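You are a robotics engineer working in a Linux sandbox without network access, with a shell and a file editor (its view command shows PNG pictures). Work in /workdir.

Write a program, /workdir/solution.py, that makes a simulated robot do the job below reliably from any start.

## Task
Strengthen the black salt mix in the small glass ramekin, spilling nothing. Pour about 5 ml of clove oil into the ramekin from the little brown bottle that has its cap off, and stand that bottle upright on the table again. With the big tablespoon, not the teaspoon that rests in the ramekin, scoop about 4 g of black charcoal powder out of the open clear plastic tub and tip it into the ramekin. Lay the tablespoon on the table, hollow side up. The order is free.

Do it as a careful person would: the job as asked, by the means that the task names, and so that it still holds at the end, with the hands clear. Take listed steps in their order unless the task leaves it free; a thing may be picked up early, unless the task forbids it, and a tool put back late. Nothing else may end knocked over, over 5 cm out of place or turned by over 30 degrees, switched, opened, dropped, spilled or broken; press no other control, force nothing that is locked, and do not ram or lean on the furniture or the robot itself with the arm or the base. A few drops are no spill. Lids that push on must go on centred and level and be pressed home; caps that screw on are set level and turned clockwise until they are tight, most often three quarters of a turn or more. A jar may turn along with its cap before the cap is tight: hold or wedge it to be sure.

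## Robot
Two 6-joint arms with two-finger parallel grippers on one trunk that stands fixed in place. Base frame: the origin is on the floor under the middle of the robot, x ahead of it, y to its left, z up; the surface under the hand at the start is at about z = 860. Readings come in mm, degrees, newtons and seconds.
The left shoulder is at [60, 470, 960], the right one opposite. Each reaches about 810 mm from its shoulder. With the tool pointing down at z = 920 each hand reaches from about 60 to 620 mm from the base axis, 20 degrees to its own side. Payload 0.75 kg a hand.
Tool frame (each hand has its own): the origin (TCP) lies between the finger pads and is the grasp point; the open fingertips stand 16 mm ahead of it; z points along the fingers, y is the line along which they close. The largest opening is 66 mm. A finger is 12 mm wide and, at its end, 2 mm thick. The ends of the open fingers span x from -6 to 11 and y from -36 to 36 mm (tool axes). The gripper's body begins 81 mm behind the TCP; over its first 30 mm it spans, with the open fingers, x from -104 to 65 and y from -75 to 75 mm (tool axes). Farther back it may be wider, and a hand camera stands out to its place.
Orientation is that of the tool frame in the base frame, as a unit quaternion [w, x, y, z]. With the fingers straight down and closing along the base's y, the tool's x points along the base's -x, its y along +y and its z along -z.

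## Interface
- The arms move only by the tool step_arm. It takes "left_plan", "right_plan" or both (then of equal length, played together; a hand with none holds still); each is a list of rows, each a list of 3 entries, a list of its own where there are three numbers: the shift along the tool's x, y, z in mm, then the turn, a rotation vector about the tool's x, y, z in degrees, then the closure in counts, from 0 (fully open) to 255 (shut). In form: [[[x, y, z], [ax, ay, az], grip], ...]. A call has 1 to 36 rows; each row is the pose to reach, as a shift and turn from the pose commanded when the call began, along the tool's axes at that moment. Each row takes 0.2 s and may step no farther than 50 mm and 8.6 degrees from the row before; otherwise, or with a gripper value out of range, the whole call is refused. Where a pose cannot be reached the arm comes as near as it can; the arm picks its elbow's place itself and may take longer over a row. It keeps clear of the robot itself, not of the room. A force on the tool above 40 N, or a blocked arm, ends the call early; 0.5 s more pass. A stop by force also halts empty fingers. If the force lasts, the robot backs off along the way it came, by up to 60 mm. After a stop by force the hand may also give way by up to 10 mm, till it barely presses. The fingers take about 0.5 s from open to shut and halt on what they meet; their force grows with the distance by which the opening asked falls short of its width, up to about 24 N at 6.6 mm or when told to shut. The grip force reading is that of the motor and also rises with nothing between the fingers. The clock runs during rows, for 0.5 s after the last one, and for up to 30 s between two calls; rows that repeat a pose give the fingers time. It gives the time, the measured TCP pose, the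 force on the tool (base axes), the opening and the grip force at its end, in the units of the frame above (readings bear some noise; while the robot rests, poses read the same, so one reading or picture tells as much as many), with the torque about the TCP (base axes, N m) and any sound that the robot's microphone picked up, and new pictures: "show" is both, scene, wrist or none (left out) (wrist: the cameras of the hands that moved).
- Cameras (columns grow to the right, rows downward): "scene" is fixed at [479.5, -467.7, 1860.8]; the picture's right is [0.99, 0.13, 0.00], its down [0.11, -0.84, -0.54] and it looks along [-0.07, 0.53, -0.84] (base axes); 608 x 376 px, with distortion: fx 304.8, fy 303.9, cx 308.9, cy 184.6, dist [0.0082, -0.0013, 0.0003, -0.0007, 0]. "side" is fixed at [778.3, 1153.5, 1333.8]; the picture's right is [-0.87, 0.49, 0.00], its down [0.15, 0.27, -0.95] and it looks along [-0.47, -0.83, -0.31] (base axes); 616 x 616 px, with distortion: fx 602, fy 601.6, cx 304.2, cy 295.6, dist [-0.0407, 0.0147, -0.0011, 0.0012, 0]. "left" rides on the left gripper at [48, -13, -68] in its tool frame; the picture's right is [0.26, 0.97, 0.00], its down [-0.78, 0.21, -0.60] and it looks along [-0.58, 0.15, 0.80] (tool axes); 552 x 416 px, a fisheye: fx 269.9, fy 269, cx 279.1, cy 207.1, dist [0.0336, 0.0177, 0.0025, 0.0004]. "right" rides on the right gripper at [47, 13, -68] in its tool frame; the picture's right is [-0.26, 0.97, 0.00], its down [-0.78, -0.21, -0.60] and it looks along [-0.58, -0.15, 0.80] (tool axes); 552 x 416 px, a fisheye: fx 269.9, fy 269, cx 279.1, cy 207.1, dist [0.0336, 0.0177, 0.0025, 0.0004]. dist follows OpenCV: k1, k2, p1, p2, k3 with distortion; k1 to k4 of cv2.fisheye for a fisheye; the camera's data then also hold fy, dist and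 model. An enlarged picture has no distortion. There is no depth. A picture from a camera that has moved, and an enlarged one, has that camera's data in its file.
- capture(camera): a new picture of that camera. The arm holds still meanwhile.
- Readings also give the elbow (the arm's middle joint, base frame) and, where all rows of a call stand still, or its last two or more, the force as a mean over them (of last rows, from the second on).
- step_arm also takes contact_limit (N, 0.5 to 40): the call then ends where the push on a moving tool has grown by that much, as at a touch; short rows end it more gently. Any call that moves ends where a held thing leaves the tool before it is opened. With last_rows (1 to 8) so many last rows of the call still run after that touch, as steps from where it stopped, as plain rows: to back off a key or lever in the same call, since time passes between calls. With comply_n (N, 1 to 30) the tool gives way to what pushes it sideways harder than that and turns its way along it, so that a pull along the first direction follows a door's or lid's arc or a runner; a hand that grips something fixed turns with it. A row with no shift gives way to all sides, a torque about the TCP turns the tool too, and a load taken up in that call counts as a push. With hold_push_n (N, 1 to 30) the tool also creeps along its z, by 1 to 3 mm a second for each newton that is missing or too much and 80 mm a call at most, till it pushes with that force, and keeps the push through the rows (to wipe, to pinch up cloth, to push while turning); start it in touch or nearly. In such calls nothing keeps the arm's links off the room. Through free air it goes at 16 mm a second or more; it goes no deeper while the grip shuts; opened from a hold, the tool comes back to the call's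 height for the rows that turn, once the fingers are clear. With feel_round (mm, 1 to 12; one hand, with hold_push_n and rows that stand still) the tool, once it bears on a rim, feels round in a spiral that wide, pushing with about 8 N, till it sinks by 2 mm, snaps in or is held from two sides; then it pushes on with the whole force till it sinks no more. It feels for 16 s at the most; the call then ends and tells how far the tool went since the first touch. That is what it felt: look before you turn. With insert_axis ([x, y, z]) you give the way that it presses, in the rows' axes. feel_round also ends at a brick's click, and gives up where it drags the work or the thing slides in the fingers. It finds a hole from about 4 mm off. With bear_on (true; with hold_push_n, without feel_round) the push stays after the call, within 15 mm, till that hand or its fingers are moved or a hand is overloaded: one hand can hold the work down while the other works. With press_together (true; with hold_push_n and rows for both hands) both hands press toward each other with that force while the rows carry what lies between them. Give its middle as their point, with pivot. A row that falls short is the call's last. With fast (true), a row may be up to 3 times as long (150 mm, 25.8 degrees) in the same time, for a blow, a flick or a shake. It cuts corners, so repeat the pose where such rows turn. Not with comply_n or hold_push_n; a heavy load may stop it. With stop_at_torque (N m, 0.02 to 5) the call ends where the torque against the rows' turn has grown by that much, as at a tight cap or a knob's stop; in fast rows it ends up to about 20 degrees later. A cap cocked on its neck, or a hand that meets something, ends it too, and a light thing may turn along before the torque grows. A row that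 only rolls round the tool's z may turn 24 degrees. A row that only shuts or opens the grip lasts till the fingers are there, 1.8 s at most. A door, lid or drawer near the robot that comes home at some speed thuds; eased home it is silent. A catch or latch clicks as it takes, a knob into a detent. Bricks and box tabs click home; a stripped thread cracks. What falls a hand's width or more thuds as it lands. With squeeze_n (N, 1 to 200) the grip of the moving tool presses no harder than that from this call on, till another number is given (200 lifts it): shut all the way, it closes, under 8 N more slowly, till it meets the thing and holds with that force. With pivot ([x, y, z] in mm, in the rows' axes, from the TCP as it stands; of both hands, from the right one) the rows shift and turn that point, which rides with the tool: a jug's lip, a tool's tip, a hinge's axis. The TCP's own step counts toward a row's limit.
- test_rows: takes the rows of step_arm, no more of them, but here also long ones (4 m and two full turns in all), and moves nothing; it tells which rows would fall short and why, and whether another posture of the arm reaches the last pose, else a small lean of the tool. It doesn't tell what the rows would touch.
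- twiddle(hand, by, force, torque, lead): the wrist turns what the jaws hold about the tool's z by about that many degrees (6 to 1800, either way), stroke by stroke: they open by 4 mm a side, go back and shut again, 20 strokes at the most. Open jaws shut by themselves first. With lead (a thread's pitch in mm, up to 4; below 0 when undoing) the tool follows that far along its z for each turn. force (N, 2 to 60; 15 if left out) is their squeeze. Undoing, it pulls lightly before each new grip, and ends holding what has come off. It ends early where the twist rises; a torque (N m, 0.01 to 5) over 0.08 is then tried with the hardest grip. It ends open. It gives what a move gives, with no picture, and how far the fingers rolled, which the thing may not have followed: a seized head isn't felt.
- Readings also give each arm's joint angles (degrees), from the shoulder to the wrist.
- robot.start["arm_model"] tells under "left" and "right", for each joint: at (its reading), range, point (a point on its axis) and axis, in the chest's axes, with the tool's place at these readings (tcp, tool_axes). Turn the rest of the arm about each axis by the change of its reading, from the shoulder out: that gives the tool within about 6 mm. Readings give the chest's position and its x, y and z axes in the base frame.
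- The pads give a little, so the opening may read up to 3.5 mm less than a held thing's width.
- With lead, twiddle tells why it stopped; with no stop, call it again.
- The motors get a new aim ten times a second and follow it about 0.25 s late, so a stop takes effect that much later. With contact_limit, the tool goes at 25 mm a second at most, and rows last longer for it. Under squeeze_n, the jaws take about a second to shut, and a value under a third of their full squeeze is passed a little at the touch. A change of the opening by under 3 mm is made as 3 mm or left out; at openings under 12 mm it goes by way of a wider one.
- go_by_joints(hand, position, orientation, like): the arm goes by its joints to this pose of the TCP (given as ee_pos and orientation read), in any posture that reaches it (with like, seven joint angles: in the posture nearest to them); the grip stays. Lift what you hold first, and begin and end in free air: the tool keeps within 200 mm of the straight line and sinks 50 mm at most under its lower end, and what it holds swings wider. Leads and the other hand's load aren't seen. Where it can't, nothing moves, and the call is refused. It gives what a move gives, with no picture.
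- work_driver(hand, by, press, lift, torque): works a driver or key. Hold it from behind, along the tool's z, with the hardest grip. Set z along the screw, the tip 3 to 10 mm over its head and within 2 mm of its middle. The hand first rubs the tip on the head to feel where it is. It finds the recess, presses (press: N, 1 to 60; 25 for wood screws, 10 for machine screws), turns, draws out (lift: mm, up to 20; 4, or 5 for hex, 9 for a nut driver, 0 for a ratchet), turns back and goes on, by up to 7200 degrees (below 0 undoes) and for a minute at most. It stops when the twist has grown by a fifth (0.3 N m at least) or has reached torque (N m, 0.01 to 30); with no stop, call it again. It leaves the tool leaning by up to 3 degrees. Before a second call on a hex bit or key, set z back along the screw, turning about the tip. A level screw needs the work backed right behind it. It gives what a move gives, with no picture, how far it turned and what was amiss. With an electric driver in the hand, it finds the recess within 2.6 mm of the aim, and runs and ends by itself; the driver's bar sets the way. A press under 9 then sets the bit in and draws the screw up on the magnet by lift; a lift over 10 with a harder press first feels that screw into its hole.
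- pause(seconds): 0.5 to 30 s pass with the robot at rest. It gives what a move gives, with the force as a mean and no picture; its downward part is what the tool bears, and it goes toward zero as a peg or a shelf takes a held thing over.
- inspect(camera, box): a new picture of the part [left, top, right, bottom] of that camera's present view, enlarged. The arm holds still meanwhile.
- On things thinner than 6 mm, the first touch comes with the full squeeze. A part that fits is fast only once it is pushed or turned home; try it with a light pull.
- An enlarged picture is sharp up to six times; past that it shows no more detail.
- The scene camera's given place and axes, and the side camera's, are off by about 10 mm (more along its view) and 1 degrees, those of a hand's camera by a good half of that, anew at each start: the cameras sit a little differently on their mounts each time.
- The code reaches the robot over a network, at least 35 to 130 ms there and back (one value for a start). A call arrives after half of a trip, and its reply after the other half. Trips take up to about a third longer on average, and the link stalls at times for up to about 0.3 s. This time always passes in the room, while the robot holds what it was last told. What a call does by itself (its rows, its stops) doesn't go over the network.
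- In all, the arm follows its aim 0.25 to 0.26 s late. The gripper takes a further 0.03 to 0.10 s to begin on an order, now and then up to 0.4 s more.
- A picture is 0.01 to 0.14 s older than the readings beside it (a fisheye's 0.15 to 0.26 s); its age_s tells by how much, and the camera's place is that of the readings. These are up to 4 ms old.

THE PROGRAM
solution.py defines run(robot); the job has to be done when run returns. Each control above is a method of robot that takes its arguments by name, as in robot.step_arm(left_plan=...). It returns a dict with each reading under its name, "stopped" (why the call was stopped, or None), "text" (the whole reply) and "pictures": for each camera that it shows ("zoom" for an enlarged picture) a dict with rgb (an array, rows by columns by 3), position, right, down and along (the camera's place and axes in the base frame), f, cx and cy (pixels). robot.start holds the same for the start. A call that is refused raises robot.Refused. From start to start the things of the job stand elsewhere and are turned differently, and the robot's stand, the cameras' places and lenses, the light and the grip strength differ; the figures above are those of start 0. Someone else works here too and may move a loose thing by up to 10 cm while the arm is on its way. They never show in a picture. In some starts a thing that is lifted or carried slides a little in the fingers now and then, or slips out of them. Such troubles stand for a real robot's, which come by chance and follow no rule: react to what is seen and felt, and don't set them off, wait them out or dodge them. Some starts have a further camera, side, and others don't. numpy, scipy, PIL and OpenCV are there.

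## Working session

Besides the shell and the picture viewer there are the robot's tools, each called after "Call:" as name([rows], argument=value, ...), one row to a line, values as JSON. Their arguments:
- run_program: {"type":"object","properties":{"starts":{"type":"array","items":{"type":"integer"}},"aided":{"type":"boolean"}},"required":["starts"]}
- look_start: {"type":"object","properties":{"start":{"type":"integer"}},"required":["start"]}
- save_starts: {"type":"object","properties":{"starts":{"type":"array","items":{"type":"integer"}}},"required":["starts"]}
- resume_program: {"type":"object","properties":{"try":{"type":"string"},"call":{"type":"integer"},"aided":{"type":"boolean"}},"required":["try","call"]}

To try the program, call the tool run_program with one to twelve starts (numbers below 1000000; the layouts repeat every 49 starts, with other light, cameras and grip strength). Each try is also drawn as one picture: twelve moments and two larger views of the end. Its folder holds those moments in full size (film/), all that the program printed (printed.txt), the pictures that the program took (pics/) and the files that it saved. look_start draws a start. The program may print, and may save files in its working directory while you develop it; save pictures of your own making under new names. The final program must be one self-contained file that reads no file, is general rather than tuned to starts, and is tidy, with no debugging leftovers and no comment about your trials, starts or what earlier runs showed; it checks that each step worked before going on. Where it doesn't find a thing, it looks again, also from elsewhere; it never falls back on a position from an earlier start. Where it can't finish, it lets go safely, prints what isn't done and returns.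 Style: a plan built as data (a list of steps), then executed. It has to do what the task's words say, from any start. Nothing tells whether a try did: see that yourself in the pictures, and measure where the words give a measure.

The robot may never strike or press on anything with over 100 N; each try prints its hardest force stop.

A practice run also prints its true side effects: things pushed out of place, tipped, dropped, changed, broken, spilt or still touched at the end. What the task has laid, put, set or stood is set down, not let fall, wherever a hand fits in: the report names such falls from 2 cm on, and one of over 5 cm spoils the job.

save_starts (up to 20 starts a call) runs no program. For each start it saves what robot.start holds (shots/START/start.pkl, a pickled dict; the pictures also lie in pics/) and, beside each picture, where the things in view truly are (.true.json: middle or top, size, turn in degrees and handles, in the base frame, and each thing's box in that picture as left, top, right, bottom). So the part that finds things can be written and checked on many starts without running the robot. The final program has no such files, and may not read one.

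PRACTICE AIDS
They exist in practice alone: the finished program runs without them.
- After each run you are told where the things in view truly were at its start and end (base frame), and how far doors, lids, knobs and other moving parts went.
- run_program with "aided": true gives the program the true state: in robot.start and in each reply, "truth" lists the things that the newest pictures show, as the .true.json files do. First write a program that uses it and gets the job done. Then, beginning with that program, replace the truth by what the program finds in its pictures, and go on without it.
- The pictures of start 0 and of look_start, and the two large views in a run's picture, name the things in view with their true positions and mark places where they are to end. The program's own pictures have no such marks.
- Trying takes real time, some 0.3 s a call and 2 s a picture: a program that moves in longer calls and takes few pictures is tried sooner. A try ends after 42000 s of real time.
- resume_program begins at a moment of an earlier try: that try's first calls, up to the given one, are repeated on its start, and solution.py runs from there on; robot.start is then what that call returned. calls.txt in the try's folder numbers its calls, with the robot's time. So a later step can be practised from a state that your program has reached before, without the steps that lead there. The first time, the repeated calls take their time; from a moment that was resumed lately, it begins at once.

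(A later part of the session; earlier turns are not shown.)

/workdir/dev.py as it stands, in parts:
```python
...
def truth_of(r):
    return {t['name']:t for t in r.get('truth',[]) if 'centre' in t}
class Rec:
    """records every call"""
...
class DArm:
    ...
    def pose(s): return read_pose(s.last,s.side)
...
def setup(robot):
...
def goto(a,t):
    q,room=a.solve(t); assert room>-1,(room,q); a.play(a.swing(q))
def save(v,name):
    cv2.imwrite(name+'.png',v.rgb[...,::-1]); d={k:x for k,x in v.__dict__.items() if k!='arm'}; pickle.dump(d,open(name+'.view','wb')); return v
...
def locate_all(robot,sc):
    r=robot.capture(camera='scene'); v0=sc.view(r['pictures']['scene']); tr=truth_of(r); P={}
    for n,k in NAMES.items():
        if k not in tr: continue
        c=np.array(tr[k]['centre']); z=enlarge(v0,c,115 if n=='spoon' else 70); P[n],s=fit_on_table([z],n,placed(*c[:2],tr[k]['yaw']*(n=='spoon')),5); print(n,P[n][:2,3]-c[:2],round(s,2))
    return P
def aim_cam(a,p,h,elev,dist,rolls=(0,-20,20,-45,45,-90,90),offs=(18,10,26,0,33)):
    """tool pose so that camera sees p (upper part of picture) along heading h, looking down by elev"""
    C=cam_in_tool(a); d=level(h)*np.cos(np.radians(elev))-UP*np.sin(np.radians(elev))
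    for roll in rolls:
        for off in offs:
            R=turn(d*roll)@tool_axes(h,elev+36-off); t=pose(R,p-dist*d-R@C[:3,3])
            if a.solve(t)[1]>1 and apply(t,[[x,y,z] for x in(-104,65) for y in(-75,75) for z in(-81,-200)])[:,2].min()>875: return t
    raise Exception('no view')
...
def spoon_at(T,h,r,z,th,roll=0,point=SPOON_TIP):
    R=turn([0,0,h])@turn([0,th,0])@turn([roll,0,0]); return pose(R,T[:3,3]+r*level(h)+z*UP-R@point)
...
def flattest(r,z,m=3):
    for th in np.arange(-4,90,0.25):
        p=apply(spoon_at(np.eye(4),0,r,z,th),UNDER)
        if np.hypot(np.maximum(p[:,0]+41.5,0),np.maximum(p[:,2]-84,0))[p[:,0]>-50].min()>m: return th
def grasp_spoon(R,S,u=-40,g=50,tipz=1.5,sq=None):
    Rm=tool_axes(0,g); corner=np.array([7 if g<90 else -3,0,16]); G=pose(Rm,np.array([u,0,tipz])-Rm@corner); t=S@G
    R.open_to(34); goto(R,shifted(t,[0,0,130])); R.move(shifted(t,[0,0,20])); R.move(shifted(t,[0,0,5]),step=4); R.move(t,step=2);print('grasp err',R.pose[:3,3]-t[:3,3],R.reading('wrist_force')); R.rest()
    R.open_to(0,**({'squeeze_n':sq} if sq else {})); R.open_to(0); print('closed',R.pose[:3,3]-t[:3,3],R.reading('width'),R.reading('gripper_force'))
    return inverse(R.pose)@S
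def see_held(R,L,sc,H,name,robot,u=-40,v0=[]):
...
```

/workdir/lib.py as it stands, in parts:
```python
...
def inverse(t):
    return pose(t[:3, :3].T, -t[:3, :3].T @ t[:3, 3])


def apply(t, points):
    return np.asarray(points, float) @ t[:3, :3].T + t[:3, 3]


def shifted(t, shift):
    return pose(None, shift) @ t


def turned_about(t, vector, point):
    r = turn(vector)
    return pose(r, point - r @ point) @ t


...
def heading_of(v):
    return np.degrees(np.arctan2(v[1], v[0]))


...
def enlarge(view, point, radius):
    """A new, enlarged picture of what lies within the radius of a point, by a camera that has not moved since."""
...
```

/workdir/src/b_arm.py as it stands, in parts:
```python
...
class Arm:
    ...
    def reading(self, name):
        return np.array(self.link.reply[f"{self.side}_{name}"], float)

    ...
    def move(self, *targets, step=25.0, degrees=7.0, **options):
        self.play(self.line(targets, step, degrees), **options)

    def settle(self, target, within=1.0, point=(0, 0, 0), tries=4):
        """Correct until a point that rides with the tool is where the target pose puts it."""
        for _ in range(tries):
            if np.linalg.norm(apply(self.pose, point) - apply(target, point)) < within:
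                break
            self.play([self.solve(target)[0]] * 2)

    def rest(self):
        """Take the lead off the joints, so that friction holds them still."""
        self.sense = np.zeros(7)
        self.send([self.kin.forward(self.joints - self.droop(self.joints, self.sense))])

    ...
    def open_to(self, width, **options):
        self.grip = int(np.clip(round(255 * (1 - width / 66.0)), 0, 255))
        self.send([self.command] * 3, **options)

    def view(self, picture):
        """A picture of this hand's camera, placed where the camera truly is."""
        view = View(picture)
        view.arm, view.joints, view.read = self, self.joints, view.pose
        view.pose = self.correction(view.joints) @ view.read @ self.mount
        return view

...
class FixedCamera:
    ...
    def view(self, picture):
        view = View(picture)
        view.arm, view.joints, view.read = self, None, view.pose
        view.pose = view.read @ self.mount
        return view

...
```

```bash
cd /workdir && cat dev.py solution.py; cat show.py; python show.py 2>/dev/null | head -50
```

```text
"""development helpers (not part of the solution)"""
import pickle, json, glob, os, sys
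from lib import *
np.set_printoptions(precision=2, suppress=True, linewidth=200)
def read_pose(r, side):
    w,x,y,z=r[side+'_orientation']
    return pose(Rotation.from_quat([x,y,z,w]).as_matrix(), r[side+'_ee_pos'])
def truth_of(r):
    return {t['name']:t for t in r.get('truth',[]) if 'centre' in t}
class Rec:
    """records every call"""
    def __init__(s, robot):
        s.robot=robot; s.start=robot.start; s.Refused=robot.Refused; s.n=0; s.f=open('log.pkl','wb'); pickle.dump(('start',{},robot.start),s.f)
    def __getattr__(s,name):
        def f(**k):
            r=getattr(s.robot,name)(**k); s.n+=1; pickle.dump((name,k,r),s.f); s.f.flush(); return r
        return f
def load_log(d):
    if isinstance(d,int): d=glob.glob('/workdir/runs/%03d_*'%d)[0]
    out=[]
    with open(d+'/log.pkl','rb') as f:
        while True:
            try: out.append(pickle.load(f))
            except EOFError: return out
class DArm:
    def __init__(s, robot, side, start=None):
        s.robot=robot; s.side=side; s.kin=Kinematics(start or robot.start,side); s.last=robot.start
        s.cmd=read_pose(robot.start,side); s.grip=0
    @property
    def pose(s): return read_pose(s.last,s.side)
    def go(s, *targets, step=30, deg=8, hold=0, grip=None, **k):
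        if grip is not None: s.grip=grip
        rows=[]; a=s.cmd; inv=inverse(s.cmd)
        for t in targets:
            d,an=gap(a,t); n=max(1,int(np.ceil(max(d/step,an/deg))))
            rows+=[blend(a,t,(i+1)/n) for i in range(n)]; a=t
        rows+=[a]*hold
        while rows:
            part,rows=rows[:20],rows[20:]
            inv=inverse(s.cmd)
            plan=[[(inv@t)[:3,3].tolist(),turn_vector((inv@t)[:3,:3]).tolist(),s.grip] for t in part]
            kk=dict(k)
            if rows: kk.pop('show',None)
            s.last=s.robot.step_arm(**{s.side+'_plan':plan},**kk); s.cmd=part[-1]
            if s.last['stopped']:
                print('STOP',s.last['stopped']); s.cmd=s.pose; break
        return s.last
    def joints(s,t,like=None):
        x,y,z,w=Rotation.from_matrix(t[:3,:3]).as_quat()
        q,room=s.kin.solve(t)
        s.last=s.robot.go_by_joints(hand=s.side,position=t[:3,3].tolist(),orientation=[w,x,y,z],like=(q if like is None else like).tolist()); s.cmd=t
        return s.last
    def report(s,tag=''):
        p=s.pose
        print(tag,'t',s.last['time'],'err',p[:3,3]-s.cmd[:3,3],turn_vector(p[:3,:3]@s.cmd[:3,:3].T),'q',s.last[s.side+'_joint angles'],'dq',np.array(s.last[s.side+'_joint angles'])-s.kin.solve(s.cmd)[0],'F',s.last[s.side+'_wrist_force'],'w',s.last[s.side+'_width'])
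def setup(robot):
    link=Link(robot); arms=[Arm(link,s) for s in('right','left')]; sc=FixedCamera(robot,'scene'); cal=Calibration(arms,sc)
    park=lambda a:a.play(a.swing(a.solve(survey_pose(a,270,470,280,0,90,0))[0]))
    for a in arms: park(a)
    key='/workdir/cal/%d_%d.pkl'%tuple(robot.start['pictures']['scene']['position'][:2]*10)
    if os.path.exists(key):
        cal.values=pickle.load(open(key,'rb')); cal.install(cal.values,[]); return arms+[sc]
    import time
    v0=sc.look(); views=[enlarge(v0,np.array([470,y,TABLE]),190) for y in(-170,170)]
    for a in arms:
        for s in SURVEY:
            t=survey_pose(a,*s); q,room=a.solve(t); a.play(a.swing(q)); a.rest(); views.append(a.look())
        park(a)
    t=time.time(); m,u=cal.fit(views); print('cal',m,len(u),time.time()-t,cal.values)
    print(np.abs(cal.slack/cal.VIEW_SPREAD).max(1))
    for i,v in enumerate([sc.view(robot.capture(camera='scene')['pictures']['scene'])]+views): v.side=v.arm.side; save(v,'sv%02d'%i)
    os.makedirs('/workdir/cal',exist_ok=True); pickle.dump(cal.values,open('cal.pkl','wb')); open('calkey','w').write(key)
    try: pickle.dump(cal.values,open(key,'wb'))
    except Exception as e: print(e)
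    return arms+[sc]
def goto(a,t):
    q,room=a.solve(t); assert room>-1,(room,q); a.play(a.swing(q))
def save(v,name):
    cv2.imwrite(name+'.png',v.rgb[...,::-1]); d={k:x for k,x in v.__dict__.items() if k!='arm'}; pickle.dump(d,open(name+'.view','wb')); return v
def loadv(f):
    v=View.__new__(View); v.__dict__.update(pickle.load(open(f,'rb'))); v.__dict__.setdefault('covered',np.zeros(v.rgb.shape[:2],np.uint8)); return v
def cam_in_tool(a):
    s=a.robot.start; return inverse(read_pose(s,a.side))@View(s['pictures'][a.side]).pose@a.mount
def plane(v,o,a,b,ra,rb,px=6,gamma=1.0,grid=10):
    A,B=np.meshgrid(np.arange(ra[0],ra[1],1/px),np.arange(rb[1],rb[0],-1/px))
    P=np.asarray(o,float)+A[...,None]*a+B[...,None]*b; uv=v.pixels(P)
    im=(255*(sample(v.rgb,uv)/255.)**gamma).astype(np.uint8)[...,::-1].copy(); im[~v.inside(uv)]=0
    o2=im.copy()
    for x in range(int(np.ceil(ra[0]/grid))*grid,int(ra[1]),grid):
        u=int((x-ra[0])*px); cv2.line(o2,(u,0),(u,9999),(255,255,0),1); cv2.putText(im,str(x),(u+1,im.shape[0]-3),0,0.35,(255,0,0),1)
    for y in range(int(np.ceil(rb[0]/grid))*grid,int(rb[1]),grid):
        w=int((rb[1]-y)*px); cv2.line(o2,(0,w),(9999,w),(255,255,0),1); cv2.putText(im,str(y),(1,w-2),0,0.35,(255,0,0),1)
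    return cv2.addWeighted(im,0.7,o2,0.3,0)
def facing(v,p):
    d=np.asarray(p)-v.pose[:3,3]; return unit(np.cross(d,UP))
NAMES={'tub':'charcoal tub','ramekin':'glass ramekin','bottle':'clove oil bottle','spoon':'tablespoon'}
def draw(v,*things):
    im=v.rgb[...,::-1].copy(); im[v.covered>0]=im[v.covered>0]*0.7+[70,0,0]
    for shape,place in things:
        p,n=outline(v,shape,place,3)
        for q in v.pixels(apply(place,p)): cv2.circle(im,tuple(np.round(q*8).astype(int).tolist()),8,(0,255,0),-1,shift=3)
    return im
def locate_all(robot,sc):
    r=robot.capture(camera='scene'); v0=sc.view(r['pictures']['scene']); tr=truth_of(r); P={}
    for n,k in NAMES.items():
        if k not in tr: continue
        c=np.array(tr[k]['centre']); z=enlarge(v0,c,115 if n=='spoon' else 70); P[n],s=fit_on_table([z],n,placed(*c[:2],tr[k]['yaw']*(n=='spoon')),5); print(n,P[n][:2,3]-c[:2],round(s,2))
    return P
def aim_cam(a,p,h,elev,dist,rolls=(0,-20,20,-45,45,-90,90),offs=(18,10,26,0,33)):
    """tool pose so that camera sees p (upper part of picture) along heading h, looking down by elev"""
    C=cam_in_tool(a); d=level(h)*np.cos(np.radians(elev))-UP*np.sin(np.radians(elev))
    for roll in rolls:
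        for off in offs:
            R=turn(d*roll)@tool_axes(h,elev+36-off); t=pose(R,p-dist*d-R@C[:3,3])
            if a.solve(t)[1]>1 and apply(t,[[x,y,z] for x in(-104,65) for y in(-75,75) for z in(-81,-200)])[:,2].min()>875: return t
    raise Exception('no view')
def parkp(a): return survey_pose(a,270,470,280,0,90,0)

def spoon_at(T,h,r,z,th,roll=0,point=SPOON_TIP):
    R=turn([0,0,h])@turn([0,th,0])@turn([roll,0,0]); return pose(R,T[:3,3]+r*level(h)+z*UP-R@point)
UNDER=np.array([[u,0,np.interp(u,SPOON_PROFILE[:,0],SPOON_PROFILE[:,2]-SPOON_PROFILE[:,3])] for u in np.arange(-99,99.6,1.0)])
def flattest(r,z,m=3):
    for th in np.arange(-4,90,0.25):
        p=apply(spoon_at(np.eye(4),0,r,z,th),UNDER)
        if np.hypot(np.maximum(p[:,0]+41.5,0),np.maximum(p[:,2]-84,0))[p[:,0]>-50].min()>m: return th
def grasp_spoon(R,S,u=-40,g=50,tipz=1.5,sq=None):
    Rm=tool_axes(0,g); corner=np.array([7 if g<90 else -3,0,16]); G=pose(Rm,np.array([u,0,tipz])-Rm@corner); t=S@G
    R.open_to(34); goto(R,shifted(t,[0,0,130])); R.move(shifted(t,[0,0,20])); R.move(shifted(t,[0,0,5]),step=4); R.move(t,step=2);print('grasp err',R.pose[:3,3]-t[:3,3],R.reading('wrist_force')); R.rest()
    R.open_to(0,**({'squeeze_n':sq} if sq else {})); R.open_to(0); print('closed',R.pose[:3,3]-t[:3,3],R.reading('width'),R.reading('gripper_force'))
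    return inverse(R.pose)@S
def see_held(R,L,sc,H,name,robot,u=-40,v0=[]):
    if not v0: v0.append(sc.view(robot.start['pictures']['scene']))
    S=R.pose@H; lv=L.view(robot.start['pictures'][L.side]); lv.pose=L.pose@cam_in_tool(L)
    V=[enlarge(lv,apply(S,[30,0,10]),85),enlarge(v0[0],apply(S,[10,0,10]),100)]
    A=S@pose(None,[u,0,7]); F,s=fit_shape(V,SPOON,S,[2,5,2,2,1.5,2],A,reaches=(14,5,2,1.5)); E=inverse(A)@F@pose(None,[u,0,7])
    print(name,'held',turn_vector(E[:3,:3]),E[:3,3],round(s,2),'tip',apply(F,SPOON_TIP)-apply(S,SPOON_TIP),R.reading('width'))
    for i,v in enumerate(V): v.S=F; v.T=R.pose; save(v,name+str(i)); cv2.imwrite(name+'%dd.png'%i,draw(v,(SPOON,F)))
    return inverse(R.pose)@F
import sys; sys.path.insert(0,'/workdir')
from dev import *
def run(robot):
    robot=Rec(robot); sys.stdout=open('out.txt','w',1)
    R,L,sc=setup(robot); P=locate_all(robot,sc); T=P['tub']
    H=grasp_spoon(R,P['spoon'],g=45)
    R.move(shifted(R.pose,[0,0,20]),step=5); R.move(shifted(R.pose,[0,0,130]))
    h=heading_of(T[:3,3]-R.kin.shoulder)
    at=lambda r,z,th,roll=0:spoon_at(T,h,r,z,th,roll)@inverse(H)
    goto(R,at(30,125,0)); R.rest()
    goto(L,aim_cam(L,T[:3,3]+[0,0,90],-70,25,260)); L.rest()
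    H=see_held(R,L,sc,H,'a',robot)
    R.move(at(-6,105,68),at(-6,60,68)); R.settle(at(-6,45,68)); print(robot.n); see_held(R,L,sc,H,'b',robot)
    R.move(at(-6,20,68),at(0,9,66),*[at(r,8,flattest(r,8)) for r in (10,20,27,33)],step=3,degrees=2); print(apply(R.pose@H,SPOON_TIP)-T[:3,3]-33*level(h),R.reading('wrist_force'));see_held(R,L,sc,H,'c',robot)
    up=lambda zs:[at(33+0.055*z,z,flattest(33+0.055*z,z)) for z in zs]
    R.move(*up(range(12,50,4)),step=3,degrees=2); see_held(R,L,sc,H,'d',robot)
    R.move(*up(range(52,100,4)),step=3,degrees=2); see_held(R,L,sc,H,'e',robot)
    R.move(at(35,120,-3),at(170,120,-3),at(170,50,-3),step=8); see_held(R,L,sc,H,'f',robot)
    R.move(at(170,20,30),degrees=3,step=5); see_held(R,L,sc,H,'g',robot)
    R.move(at(130,20,55),degrees=3,step=5); see_held(R,L,sc,H,'h',robot)
import pickle, json, glob, numpy as np
np.set_printoptions(precision=0, suppress=True, linewidth=200)
for i in range(36):
    s=pickle.load(open(f'shots/{i}/start.pkl','rb'))
    t={}
    for f in glob.glob(f'shots/{i}/pics/*.true.json'):
        for th in json.load(open(f))['things']:
            if 'size' in th or th['name'] not in t: t[th['name']]=th
    g=lambda n:(str([int(x) for x in t[n].get('centre',t[n].get('top',[0]*3))[:2]])+' %d'%t[n].get('yaw',999)) if n in t else None
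    print(i, 'side' in s['pictures'], s['pictures']['scene']['position'], int(s['pictures']['scene']['f']),'B',g('clove oil bottle'),'R',g('glass ramekin'),'T',g('charcoal tub'),'S',g('tablespoon'),'t',g('teaspoon'),'tab',t.get('oak table',{}).get('top'), [n for n in t if n not in('clove oil bottle','glass ramekin','charcoal tub','tablespoon','teaspoon','oak table')])
0 True [ 480. -468. 1861.] 304 B [541, 445] -84 R [500, 171] -90 T [413, 19] 37 S [579, -240] -91 t [512, 207] -106 tab [712.0, -236.0, 860.0] []
1 True [ 817. -221. 1727.] 430 B [357, 316] -107 R [284, 50] -90 T [251, -63] 100 S [390, -342] -82 t [296, 86] -106 tab [662.0, -236.0, 860.0] []
2 True [-335. -464. 1501.] 509 B [228, 107] -34 R [283, 0] -90 T [376, -127] -124 S [309, -287] 170 t [295, 36] -106 tab [662.0, -286.0, 860.0] []
3 True [ 814.  356. 1528.] 444 B [430, 266] 28 R [339, 50] -90 T [408, -199] -146 S [253, -359] 105 t [351, 86] -106 tab [662.0, -236.0, 860.0] ['cauldron handle', 'salt drum lid']
4 True [ 814.  236. 1712.] 492 B [460, 289] -14 R [500, 2] -90 T [355, -122] 60 S [408, -308] -128 t [512, 38] -106 tab [712.0, -436.0, 860.0] []
5 True [1119. -604. 1849.] 509 B [451, 366] 22 R [450, 226] -90 T [330, 127] -108 S [538, -172] 99 t [462, 262] -106 tab None []
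6 True [ 716. -340. 1754.] 338 B [326, 324] 22 R [386, 50] -90 T [294, -123] 144 S [485, -223] 160 t [398, 86] -106 tab [662.0, -236.0, 860.0] []
7 True [ 839.  333. 1725.] 415 B [562, 279] 18 R [497, 50] -90 T [597, -149] -27 S [498, -379] -152 t [509, 86] -106 tab [762.0, -236.0, 860.0] []
8 True [ 827.  586. 1926.] 499 B [576, 297] -154 R [500, 54] -90 T [399, -159] -87 S [521, -372] -60 t [512, 90] -106 tab [712.0, -186.0, 860.0] []
9 True [ 745. -252. 1740.] 384 B [439, 319] 1 R [358, 50] -90 T [354, -141] -40 S [474, -206] -85 t [370, 86] -106 tab [712.0, -236.0, 860.0] []
10 True [1067. -138. 1532.] 488 B [483, 369] -9 R [500, 130] -90 T [493, -53] 179 S [457, -235] -155 t [512, 166] -106 tab [712.0, -236.0, 860.0] []
11 True [ 917. -340. 1678.] 377 B [652, 440] 9 R [550, 274] -90 T [542, 3] -23 S [508, -163] -8 t None tab [762.0, -186.0, 860.0] []
12 True [ 909.  694. 1855.] 509 B [487, 357] -103 R [550, 136] -90 T [614, 17] 94 S [538, -295] 119 t [562, 172] -106 tab [762.0, -236.0, 860.0] []
13 True [ 800. -445. 1591.] 393 B [614, 172] 132 R [500, 129] -90 T [523, 14] 84 S [526, -162] 141 t [512, 165] -106 tab [712.0, -286.0, 860.0] []
14 True [ 926.   25. 1717.] 509 B [455, 245] -93 R [500, 93] -90 T [441, -61] 178 S [559, -223] -118 t [512, 129] -106 tab [712.0, -236.0, 860.0] []
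15 True [ 639. -590. 1716.] 464 B [400, 454] 125 R [450, 192] -90 T [579, 46] -46 S [320, -125] 73 t [462, 228] -106 tab [662.0, -236.0, 860.0] []
16 True [ 870. -700. 1642.] 361 B [504, 225] -7 R [550, -14] -90 T [679, -178] -66 S [593, -375] -120 t [562, 22] -106 tab [762.0, -386.0, 860.0] []
17 True [ 930.  308. 1666.] 497 B [539, 363] 62 R [500, 174] -90 T [608, 42] -43 S [396, -128] -19 t [512, 210] -106 tab [712.0, -236.0, 860.0] []
18 True [1042. -355. 1477.] 418 B [489, 250] 160 R [403, 50] -90 T [312, -67] 3 S [517, -256] -63 t [415, 86] -106 tab [712.0, -236.0, 860.0] []
19 True [ 959. -166. 1570.] 423 B [382, 342] -65 R [461, 100] -90 T [572, -48] -138 S [410, -137] -91 t [473, 136] -106 tab [712.0, -186.0, 860.0] []
20 True [ 787. -559. 1625.] 345 B [374, 384] 177 R [393, 100] -90 T [471, -70] -112 S [470, -323] -18 t [405, 136] -106 tab [662.0, -186.0, 860.0] []
21 True [ 325. -676. 1757.] 509 B [596, 439] 27 R [450, 208] -90 T [330, 55] -90 S [406, -83] 20 t [462, 244] -106 tab None []
22 True [1065.  -78. 1442.] 472 B [588, 282] -119 R [446, 100] -90 T [574, 14] 17 S [464, -137] -9 t [458, 136] -106 tab [762.0, -186.0, 860.0] []
23 True [ 934. -299. 1554.] 412 B [419, 442] 115 R [500, 216] -90 T [477, 96] 145 S [487, -129] 108 t [512, 252] -106 tab [712.0, -186.0, 860.0] []
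24 True [ 739.  950. 1533.] 509 B [562, 353] -85 R [500, 141] -90 T [416, -36] -168 S [439, -272] -91 t [512, 177] -106 tab [712.0, -236.0, 860.0] []
25 True [1011. -269. 1692.] 446 B [593, 327] 64 R [500, 248] -90 T [636, 155] 78 S [405, -106] -141 t [512, 284] -106 tab [712.0, -136.0, 860.0] []
26 True [1027. -120. 1765.] 468 B [503, 69] 49 R [420, 0] -90 T [456, -176] -144 S [413, -432] -60 t [432, 36] -106 tab [712.0, -286.0, 860.0] ['olive oil cap', 'olive oil bottle']
27 True [ 884. -706. 1498.] 391 B [555, 310] -156 R [550, 54] -90 T [575, -200] 71 S [512, -375] 86 t [562, 90] -106 tab [762.0, -286.0, 860.0] []
28 True [1236. -445. 1693.] 509 B [589, 349] 106 R [550, 217] -90 T [496, 13] 164 S [465, -198] 175 t [562, 253] -106 tab [762.0, -186.0, 860.0] []
29 True [ 728. -702. 1431.] 407 B [442, 142] 111 R [538, 50] -90 T [577, -110] -136 S [461, -292] -163 t [550, 86] -106 tab [712.0, -236.0, 860.0] []
30 True [ 691.  577. 1557.] 509 B [432, 184] -4 R [500, -62] -90 T [452, -223] 102 S [628, -317] 81 t [512, -26] -106 tab [712.0, -536.0, 860.0] []
31 True [1154.  731. 1555.] 470 B [659, 327] -157 R [500, 142] -90 T [432, -44] 60 S [486, -291] -2 t [512, 178] -106 tab [712.0, -286.0, 860.0] []
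32 True [ 897. -203. 1677.] 509 B [538, 133] -173 R [412, 0] -90 T [505, -142] -90 S [375, -410] 137 t [424, 36] -106 tab [712.0, -286.0, 860.0] []
33 True [1238. -116. 1602.] 509 B [582, 212] -9 R [500, 41] -90 T [608, -127] -116 S [484, -290] 159 t [512, 77] -106 tab [712.0, -286.0, 860.0] []
34 True [  82.  785. 1731.] 354 B [613, 177] 59 R [527, 0] -90 T [660, -189] 121 S [495, -364] 31 t [539, 36] -106 tab [712.0, -286.0, 860.0] []
35 True [ 659. -770. 1488.] 498 B [452, 391] -145 R [500, 158] -90 T [379, 0] 44 S [533, -112] 172 t [512, 194] -106 tab None []
```

```bash
cd /workdir && cat mont.py; ls runs; cat runs/010_start8/out.txt; python mont.py v/a.jpg 3 500 runs/010_start8/a0d.png runs/010_start8/a1d.png start0/pics/000_scene.png start0/pics/000_side.png start0/pics/000_right.png runs/008_start8/sv05.png
```

```text
import sys, cv2, numpy as np
def mont(files, out, cols=3, w=None, labels=None):
    ims=[cv2.imread(f) if isinstance(f,str) else f for f in files]
    if w: ims=[cv2.resize(i,(w,int(i.shape[0]*w/i.shape[1])),interpolation=cv2.INTER_AREA if w<i.shape[1] else cv2.INTER_CUBIC) for i in ims]
    H=max(i.shape[0] for i in ims); W=max(i.shape[1] for i in ims)
    rows=(len(ims)+cols-1)//cols
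    o=np.zeros((rows*H,cols*W,3),np.uint8)
    for k,i in enumerate(ims):
        r,c=divmod(k,cols); o[r*H:r*H+i.shape[0],c*W:c*W+i.shape[1]]=i
        l=labels[k] if labels else (files[k][-24:] if isinstance(files[k],str) else str(k))
        cv2.putText(o,str(l),(c*W+3,r*H+14),0,0.45,(0,0,0),3);cv2.putText(o,str(l),(c*W+3,r*H+14),0,0.45,(0,255,255),1)
    cv2.imwrite(out,o)
if __name__=='__main__':
    mont(sys.argv[4:],sys.argv[1],int(sys.argv[2]),int(sys.argv[3]) or None)
003_start1
004_start14
004_start9
005_start14
005_start9
006_start14
007_start14
008_start0
008_start1
008_start13
008_start2
008_start26
008_start8
009_start8
010_start8
tub [1.53 0.69] 0.6
ramekin [ 1.13 -0.07] 0.49
bottle [ 0.98 -0.22] 0.56
spoon [ 2.16 -0.11] 0.58
grasp err [ 0.48 -0.53 -0.26] [-3.5 -1.1  6.1]
closed [ 0.37 -0.75 -0.28] 10.1 28.4
a held [ 1.97 -0.55  0.61] [ 2.12 -0.13  0.28] 0.38 tip [0.78 2.15 1.63] 10.1
```

View /workdir/v/a.jpg

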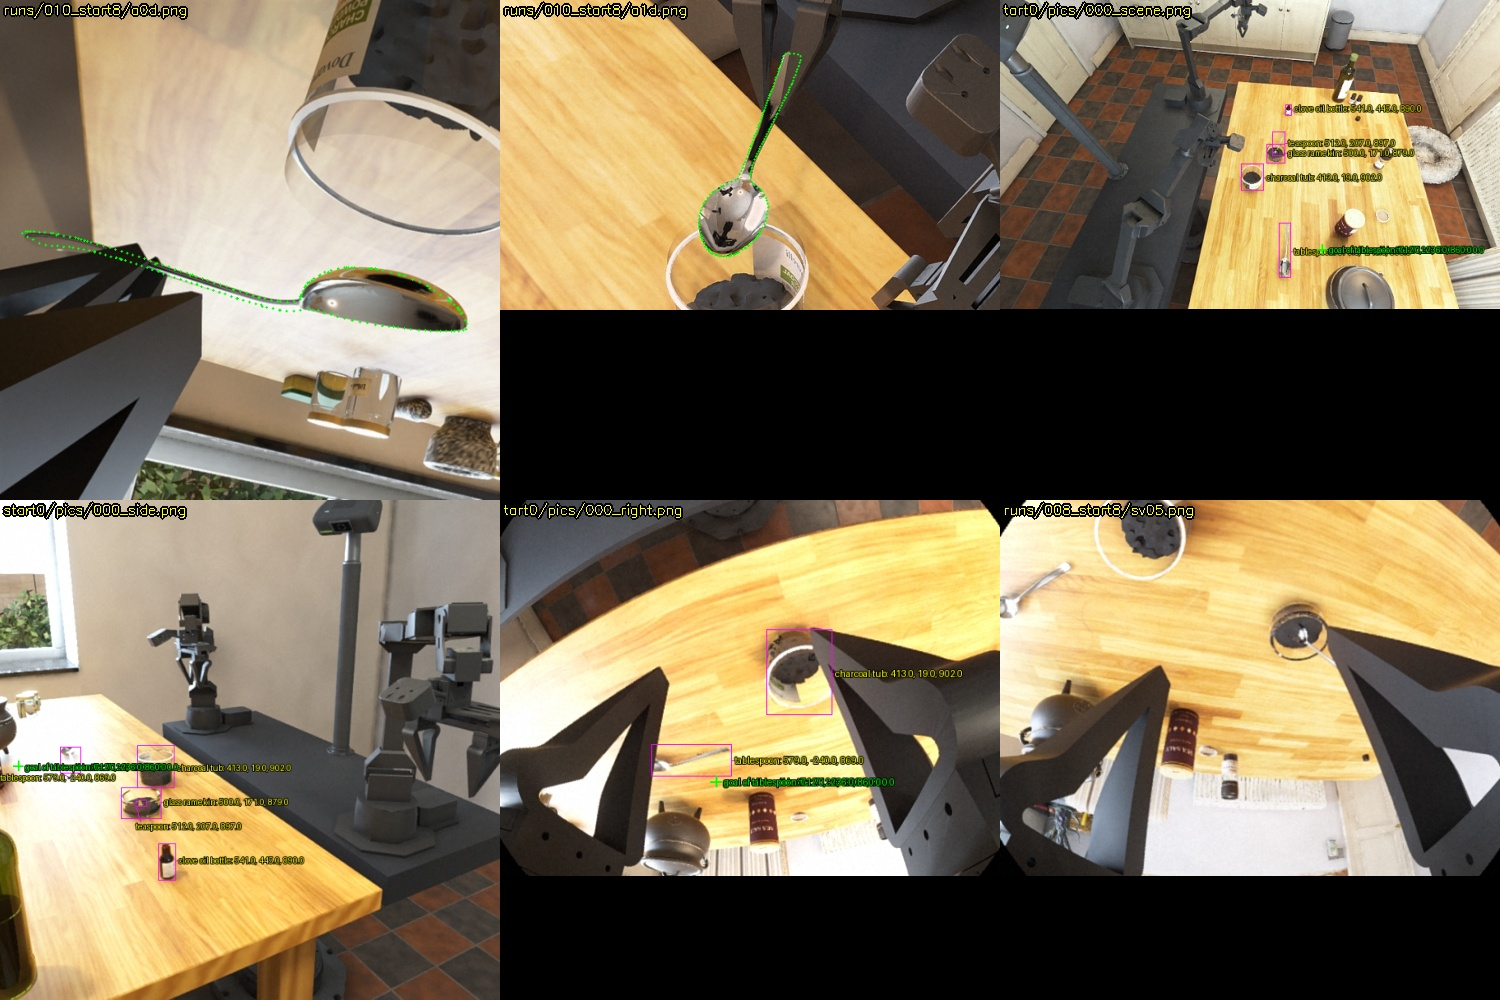

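```bash
cd /workdir && cat > solution.py <<'EOF'
import sys; sys.path.insert(0,'/workdir')
from dev import *
def run(robot):
    robot=Rec(robot); sys.stdout=open('out.txt','w',1)
    R,L,sc=setup(robot); P=locate_all(robot,sc); T=P['tub']; S=P['spoon']
    v0=sc.view(robot.start['pictures']['scene'])
    def look(n):
        v=enlarge(v0,R.pose[:3,3],110); save(v,n+'s'); r=robot.capture(camera='right'); save(R.view(r['pictures']['right']),n+'r')
        t=truth_of(robot.capture(camera='scene')).get('tablespoon'); print(n,robot.n,R.reading('width'),R.reading('gripper_force'),t and {k:t[k] for k in t if k in('centre','tilt','yaw')})
    H=grasp_spoon(R,S,u=-48,g=42,tipz=1.0,sq=1.5); look('a')
    t0=R.pose; c=apply(S,[-50,0,5]); b=apply(S,[66,0,0]); ax=S[:3,1]
    for i,a in enumerate((8,16,24,32)):
        p=apply(turned_about(np.eye(4),ax*a,b),c); R.move(shifted(t0,p-c),step=3); look('b%d'%i)
    R.open_to(0,squeeze_n=200); look('c')
    R.move(shifted(R.pose,[0,0,30]),step=5); look('d')
EOF
```

```text
(no output)
```

Call:
run_program(starts=[8], aided=true)

```text
start 8: the program ran to its end; ended at 30 s after 42 calls; force stops 0; side effects: tablespoon is still touched; picture: runs/011_start8/film.png
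truly, at the start (base frame, mm): clove oil bottle middle [576.0, 297.0, 890.0], turned -154.0 degrees; glass ramekin middle [500.0, 54.0, 879.0], turned -90.0 degrees; oak table top [712.0, -186.0, 860.0], turned -89.0 degrees; tablespoon middle [521.0, -372.0, 869.0], turned -60.0 degrees; charcoal tub middle [399.0, -159.0, 902.0], turned -87.0 degrees; teaspoon middle [512.0, 90.0, 897.0], turned -106.0 degrees
truly, at the end (base frame, mm): clove oil bottle middle [576.0, 297.0, 890.0], turned -154.0 degrees; glass ramekin middle [500.0, 54.0, 879.0], turned -90.0 degrees; oak table top [712.0, -186.0, 860.0], turned -89.0 degrees; tablespoon middle [529.0, -385.0, 933.0], turned -61.0 degrees; charcoal tub middle [399.0, -159.0, 902.0], turned -87.0 degrees; cauldron handle middle [755.0, -288.0, 993.0], turned to -0.0 degrees (shut 0.0, open 207.0); iron cauldron middle [796.0, -325.0, 943.0], turned -132.0 degrees; cauldron lid middle [796.0, -325.0, 1040.0], turned -78.0 degrees; salt drum lid middle [796.0, -86.0, 996.0], turned -102.0 degrees; salt drum middle [796.0, -86.0, 928.0], turned -102.0 degrees; teaspoon middle [512.0, 90.0, 897.0], turned -106.0 degrees
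truly, parts that move: cauldron handle turns from 0 (shut) to 207 (open) degrees: -0 at the start, -0 to -0 on the way, -0 at the end
```

```bash
cd /workdir && cat runs/011_start8/out.txt; cd runs/011_start8; python ../../mont.py ../../v/a.jpg 4 400 as.png b1s.png b3s.png ds.png ar.png b1r.png b3r.png dr.png
```

```text
tub [1.53 0.69] 0.6
ramekin [ 1.13 -0.07] 0.49
bottle [ 0.98 -0.22] 0.56
spoon [ 2.16 -0.11] 0.58
grasp err [ 0.72 -0.49  0.17] [3.4 5.6 8.4]
closed [ 0.81 -1.1   0.36] 11.1 3.4
a 18 11.1 3.4 {'centre': [521.0, -372.0, 869.0], 'yaw': -61.0, 'tilt': 0}
b0 22 11.1 3.3 {'centre': [521.0, -375.0, 876.0], 'yaw': -61.0, 'tilt': 6}
b1 26 11.1 3.5 {'centre': [523.0, -377.0, 888.0], 'yaw': -61.0, 'tilt': 15}
b2 30 11.1 3.9 {'centre': [526.0, -382.0, 896.0], 'yaw': -61.0, 'tilt': 21}
b3 34 11.1 3.0 {'centre': [529.0, -386.0, 906.0], 'yaw': -62.0, 'tilt': 28}
c 38 10.5 28.0 {'centre': [529.0, -386.0, 906.0], 'yaw': -62.0, 'tilt': 28}
d 42 10.5 27.6 {'centre': [529.0, -385.0, 933.0], 'yaw': -61.0, 'tilt': 32}
```

View /workdir/v/a.jpg

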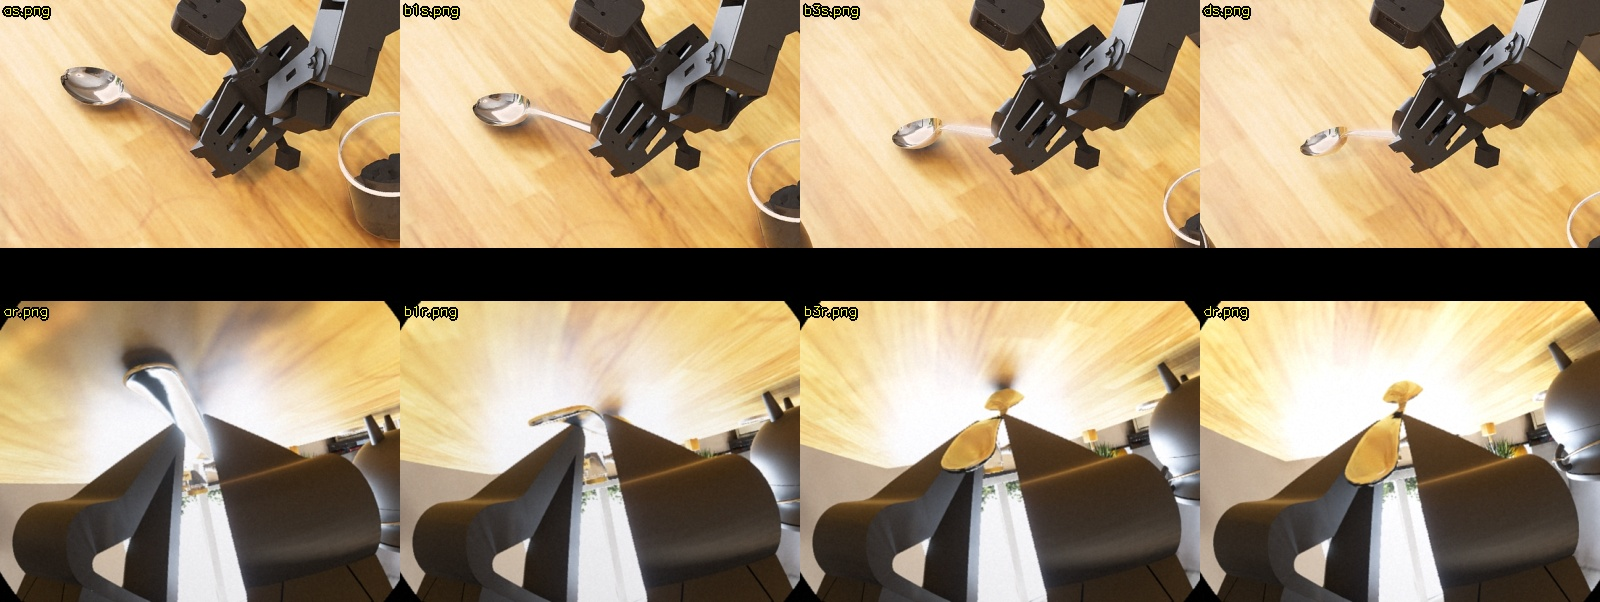

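```bash
cd /workdir
cat >> dev.py <<'EOF'
def pivot_spoon(R,S,u=-48,g=42,tipz=1.0,ang=34,sq=1.5):
    grasp_spoon(R,S,u=u,g=g,tipz=tipz,sq=sq)
    t0=R.pose; c=apply(S,[u-2,0,5]); b=apply(S,[66,0,0]); ax=S[:3,1]
    Ms=[turned_about(np.eye(4),ax*a,b) for a in np.linspace(0,ang,6)[1:]]
    R.move(*[shifted(t0,apply(M,c)-c) for M in Ms],step=4)
    R.open_to(0,squeeze_n=200)
    return inverse(R.pose)@turned_about(Ms[-1]@S,-ax*2,apply(Ms[-1],c))
def tilt(robot,R):
    t=truth_of(robot.capture(camera='scene')); s=t.get('tablespoon'); p=np.degrees(np.arcsin(-R.pose[2,2]))
    print('   n',robot.n,'tool pitch %.1f'%p,'spoon',s and s['tilt'],'tub',t.get('charcoal tub',{}).get('centre'),t.get('charcoal tub',{}).get('tilt'),R.reading('wrist_force'))
EOF
cat > solution.py <<'EOF'
import sys; sys.path.insert(0,'/workdir')
from dev import *
def run(robot):
    robot=Rec(robot); sys.stdout=open('out.txt','w',1)
    R,L,sc=setup(robot); P=locate_all(robot,sc); T=P['tub']
    H=pivot_spoon(R,P['spoon'],ang=38)
    R.move(shifted(R.pose,[0,0,20]),step=5); R.move(shifted(R.pose,[0,0,130])); tilt(robot,R)
    h=heading_of(T[:3,3]-R.kin.shoulder)+35
    at=lambda r,z,th,roll=0:spoon_at(T,h,r,z,th,roll)@inverse(H)
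    goto(R,at(30,125,10)); R.rest()
    goto(L,aim_cam(L,T[:3,3]+[0,0,70],-60,25,260)); L.rest()
    def see(n):
        tilt(robot,R); return see_held(R,L,sc,H,n,robot,u=-50)
    H=see('a')
    R.move(at(0,105,60),at(-12,60,72)); R.settle(at(-12,42,72)); see('b')
    R.move(at(-6,20,70),at(0,8,66),step=3,degrees=2); see('c')
    R.move(*[at(r,8,flattest(r,8)) for r in (10,20,27,32)],step=3,degrees=2); see('d')
    up=lambda zs:[at(32+0.055*z,z,flattest(32+0.055*z,z)) for z in zs]
    R.move(*up(range(12,50,4)),step=3,degrees=2); see('e')
    R.move(*up(range(52,104,4)),step=3,degrees=2); see('f')
    R.move(at(35,120,-3),at(150,120,-3),step=8); see('g')
    R.move(at(150,30,40),degrees=3,step=5); see('h')
    R.move(at(130,20,65),degrees=3,step=5); see('i')
EOF
```

```text
(no output)
```

Call:
run_program(starts=[8], aided=true)

```text
start 8: the program ran to its end; ended at 78 s after 63 calls; force stops 0; side effects: tablespoon is still touched; picture: runs/012_start8/film.png
truly, at the start (base frame, mm): clove oil bottle middle [576.0, 297.0, 890.0], turned -154.0 degrees; glass ramekin middle [500.0, 54.0, 879.0], turned -90.0 degrees; oak table top [712.0, -186.0, 860.0], turned -89.0 degrees; tablespoon middle [521.0, -372.0, 869.0], turned -60.0 degrees; charcoal tub middle [399.0, -159.0, 902.0], turned -87.0 degrees; teaspoon middle [512.0, 90.0, 897.0], turned -106.0 degrees
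truly, at the end (base frame, mm): clove oil bottle middle [576.0, 297.0, 890.0], turned -154.0 degrees; glass ramekin middle [500.0, 54.0, 879.0], turned -90.0 degrees; oak table top [712.0, -186.0, 860.0], turned -89.0 degrees; tablespoon middle [423.0, -55.0, 1008.0], turned 79.0 degrees; charcoal tub middle [370.0, -120.0, 902.0], turned -92.0 degrees; teaspoon middle [512.0, 90.0, 897.0], turned -106.0 degrees; salt drum lid middle [796.0, -86.0, 996.0], turned -102.0 degrees; cauldron handle middle [755.0, -288.0, 993.0], turned to -0.0 degrees (shut 0.0, open 207.0); salt drum middle [796.0, -86.0, 928.0], turned -102.0 degrees; cauldron lid middle [796.0, -325.0, 1040.0], turned -78.0 degrees; iron cauldron middle [796.0, -325.0, 943.0], turned -132.0 degrees
truly, parts that move: cauldron handle turns from 0 (shut) to 207 (open) degrees: -0 at the start, -0 to -0 on the way, -0 at the end
```

```bash
cd /workdir && cat runs/012_start8/out.txt; cd runs/012_start8; python ../../mont.py ../../v/a.jpg 5 320 {a,b,c,d,e}0d.png {a,b,c,d,e}1.png {f,g,h,i,i}0d.png {f,g,h,i}1.png
```

```text
tub [1.53 0.69] 0.6
ramekin [ 1.13 -0.07] 0.49
bottle [ 0.98 -0.22] 0.56
spoon [ 2.16 -0.11] 0.58
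grasp err [ 0.01 -0.25  0.36] [0.1 1.3 6.6]
closed [-0.47 -0.59  0.46] 11.3 4.0
   n 20 tool pitch 41.9 spoon 31 tub [399.0, -159.0, 902.0] 0 [ 1.1  0.2 -7.9]
   n 25 tool pitch 16.0 spoon 44 tub [370.0, -120.0, 902.0] 0 [ 1.4 -0.1 -1.3]
a held [-0.32  5.89 -1.83] [ 1.3   1.13 -0.65] 0.12 tip [  3.25  -2.38 -15.97] 10.1
   n 33 tool pitch 72.0 spoon 16 tub [370.0, -120.0, 902.0] 0 [-10.4  -4.4  -4.9]
b held [-0.13 -2.81  4.7 ] [-2.1   2.19  0.98] 0.16 tip [-12.58   9.91   5.57] 10.1
   n 37 tool pitch 65.8 spoon 12 tub [370.0, -120.0, 902.0] 0 [14.8  8.   2.8]
c held [-1.13 -1.74  1.7 ] [ 2.3   0.54 -1.57] 0.15 tip [-4.3   4.5  -0.57] 10.1
   n 41 tool pitch 49.6 spoon 13 tub [370.0, -120.0, 902.0] 0 [1.1 0.5 6.6]
d held [ -0.67 -11.2    0.86] [ 0.13  1.01 -1.3 ] 0.14 tip [ 0.42 18.6  21.08] 10.1
   n 45 tool pitch 27.8 spoon 32 tub [370.0, -120.0, 902.0] 0 [1.1 2.2 5.5]
e held [ 0.38 -2.18  1.79] [0.49 1.05 0.32] 0.11 tip [-4.91  3.99  5.32] 10.1
   n 49 tool pitch -4.4 spoon 63 tub [370.0, -120.0, 902.0] 0 [ -2.5  -1.4 -11.2]
f held [ 0.75 -5.35 -2.9 ] [-0.21  1.12 -2.29] 0.12 tip [ 5.8  -4.05 11.42] 10.1
   n 53 tool pitch -2.8 spoon 62 tub [370.0, -120.0, 902.0] 0 [-10.5  -5.5   5.5]
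g held [ 1.39  0.98 -2.53] [-2.8   0.36 -1.88] 0.18 tip [ 5.68 -3.96 -4.64] 10.1
   n 57 tool pitch 39.9 spoon 21 tub [370.0, -120.0, 902.0] 0 [-13.3  -7.9  -2.2]
h held [0.03 2.2  1.84] [ 0.6  -0.03  0.94] 0.14 tip [-5.22 -1.42 -4.13] 10.1
   n 61 tool pitch 64.8 spoon 12 tub [370.0, -120.0, 902.0] 0 [-14.5 -12.5  -6.5]
i held [-0.81 -6.84  0.42] [0.27 0.36 1.03] 0.13 tip [ 1.95 16.23  9.53] 10.1
```

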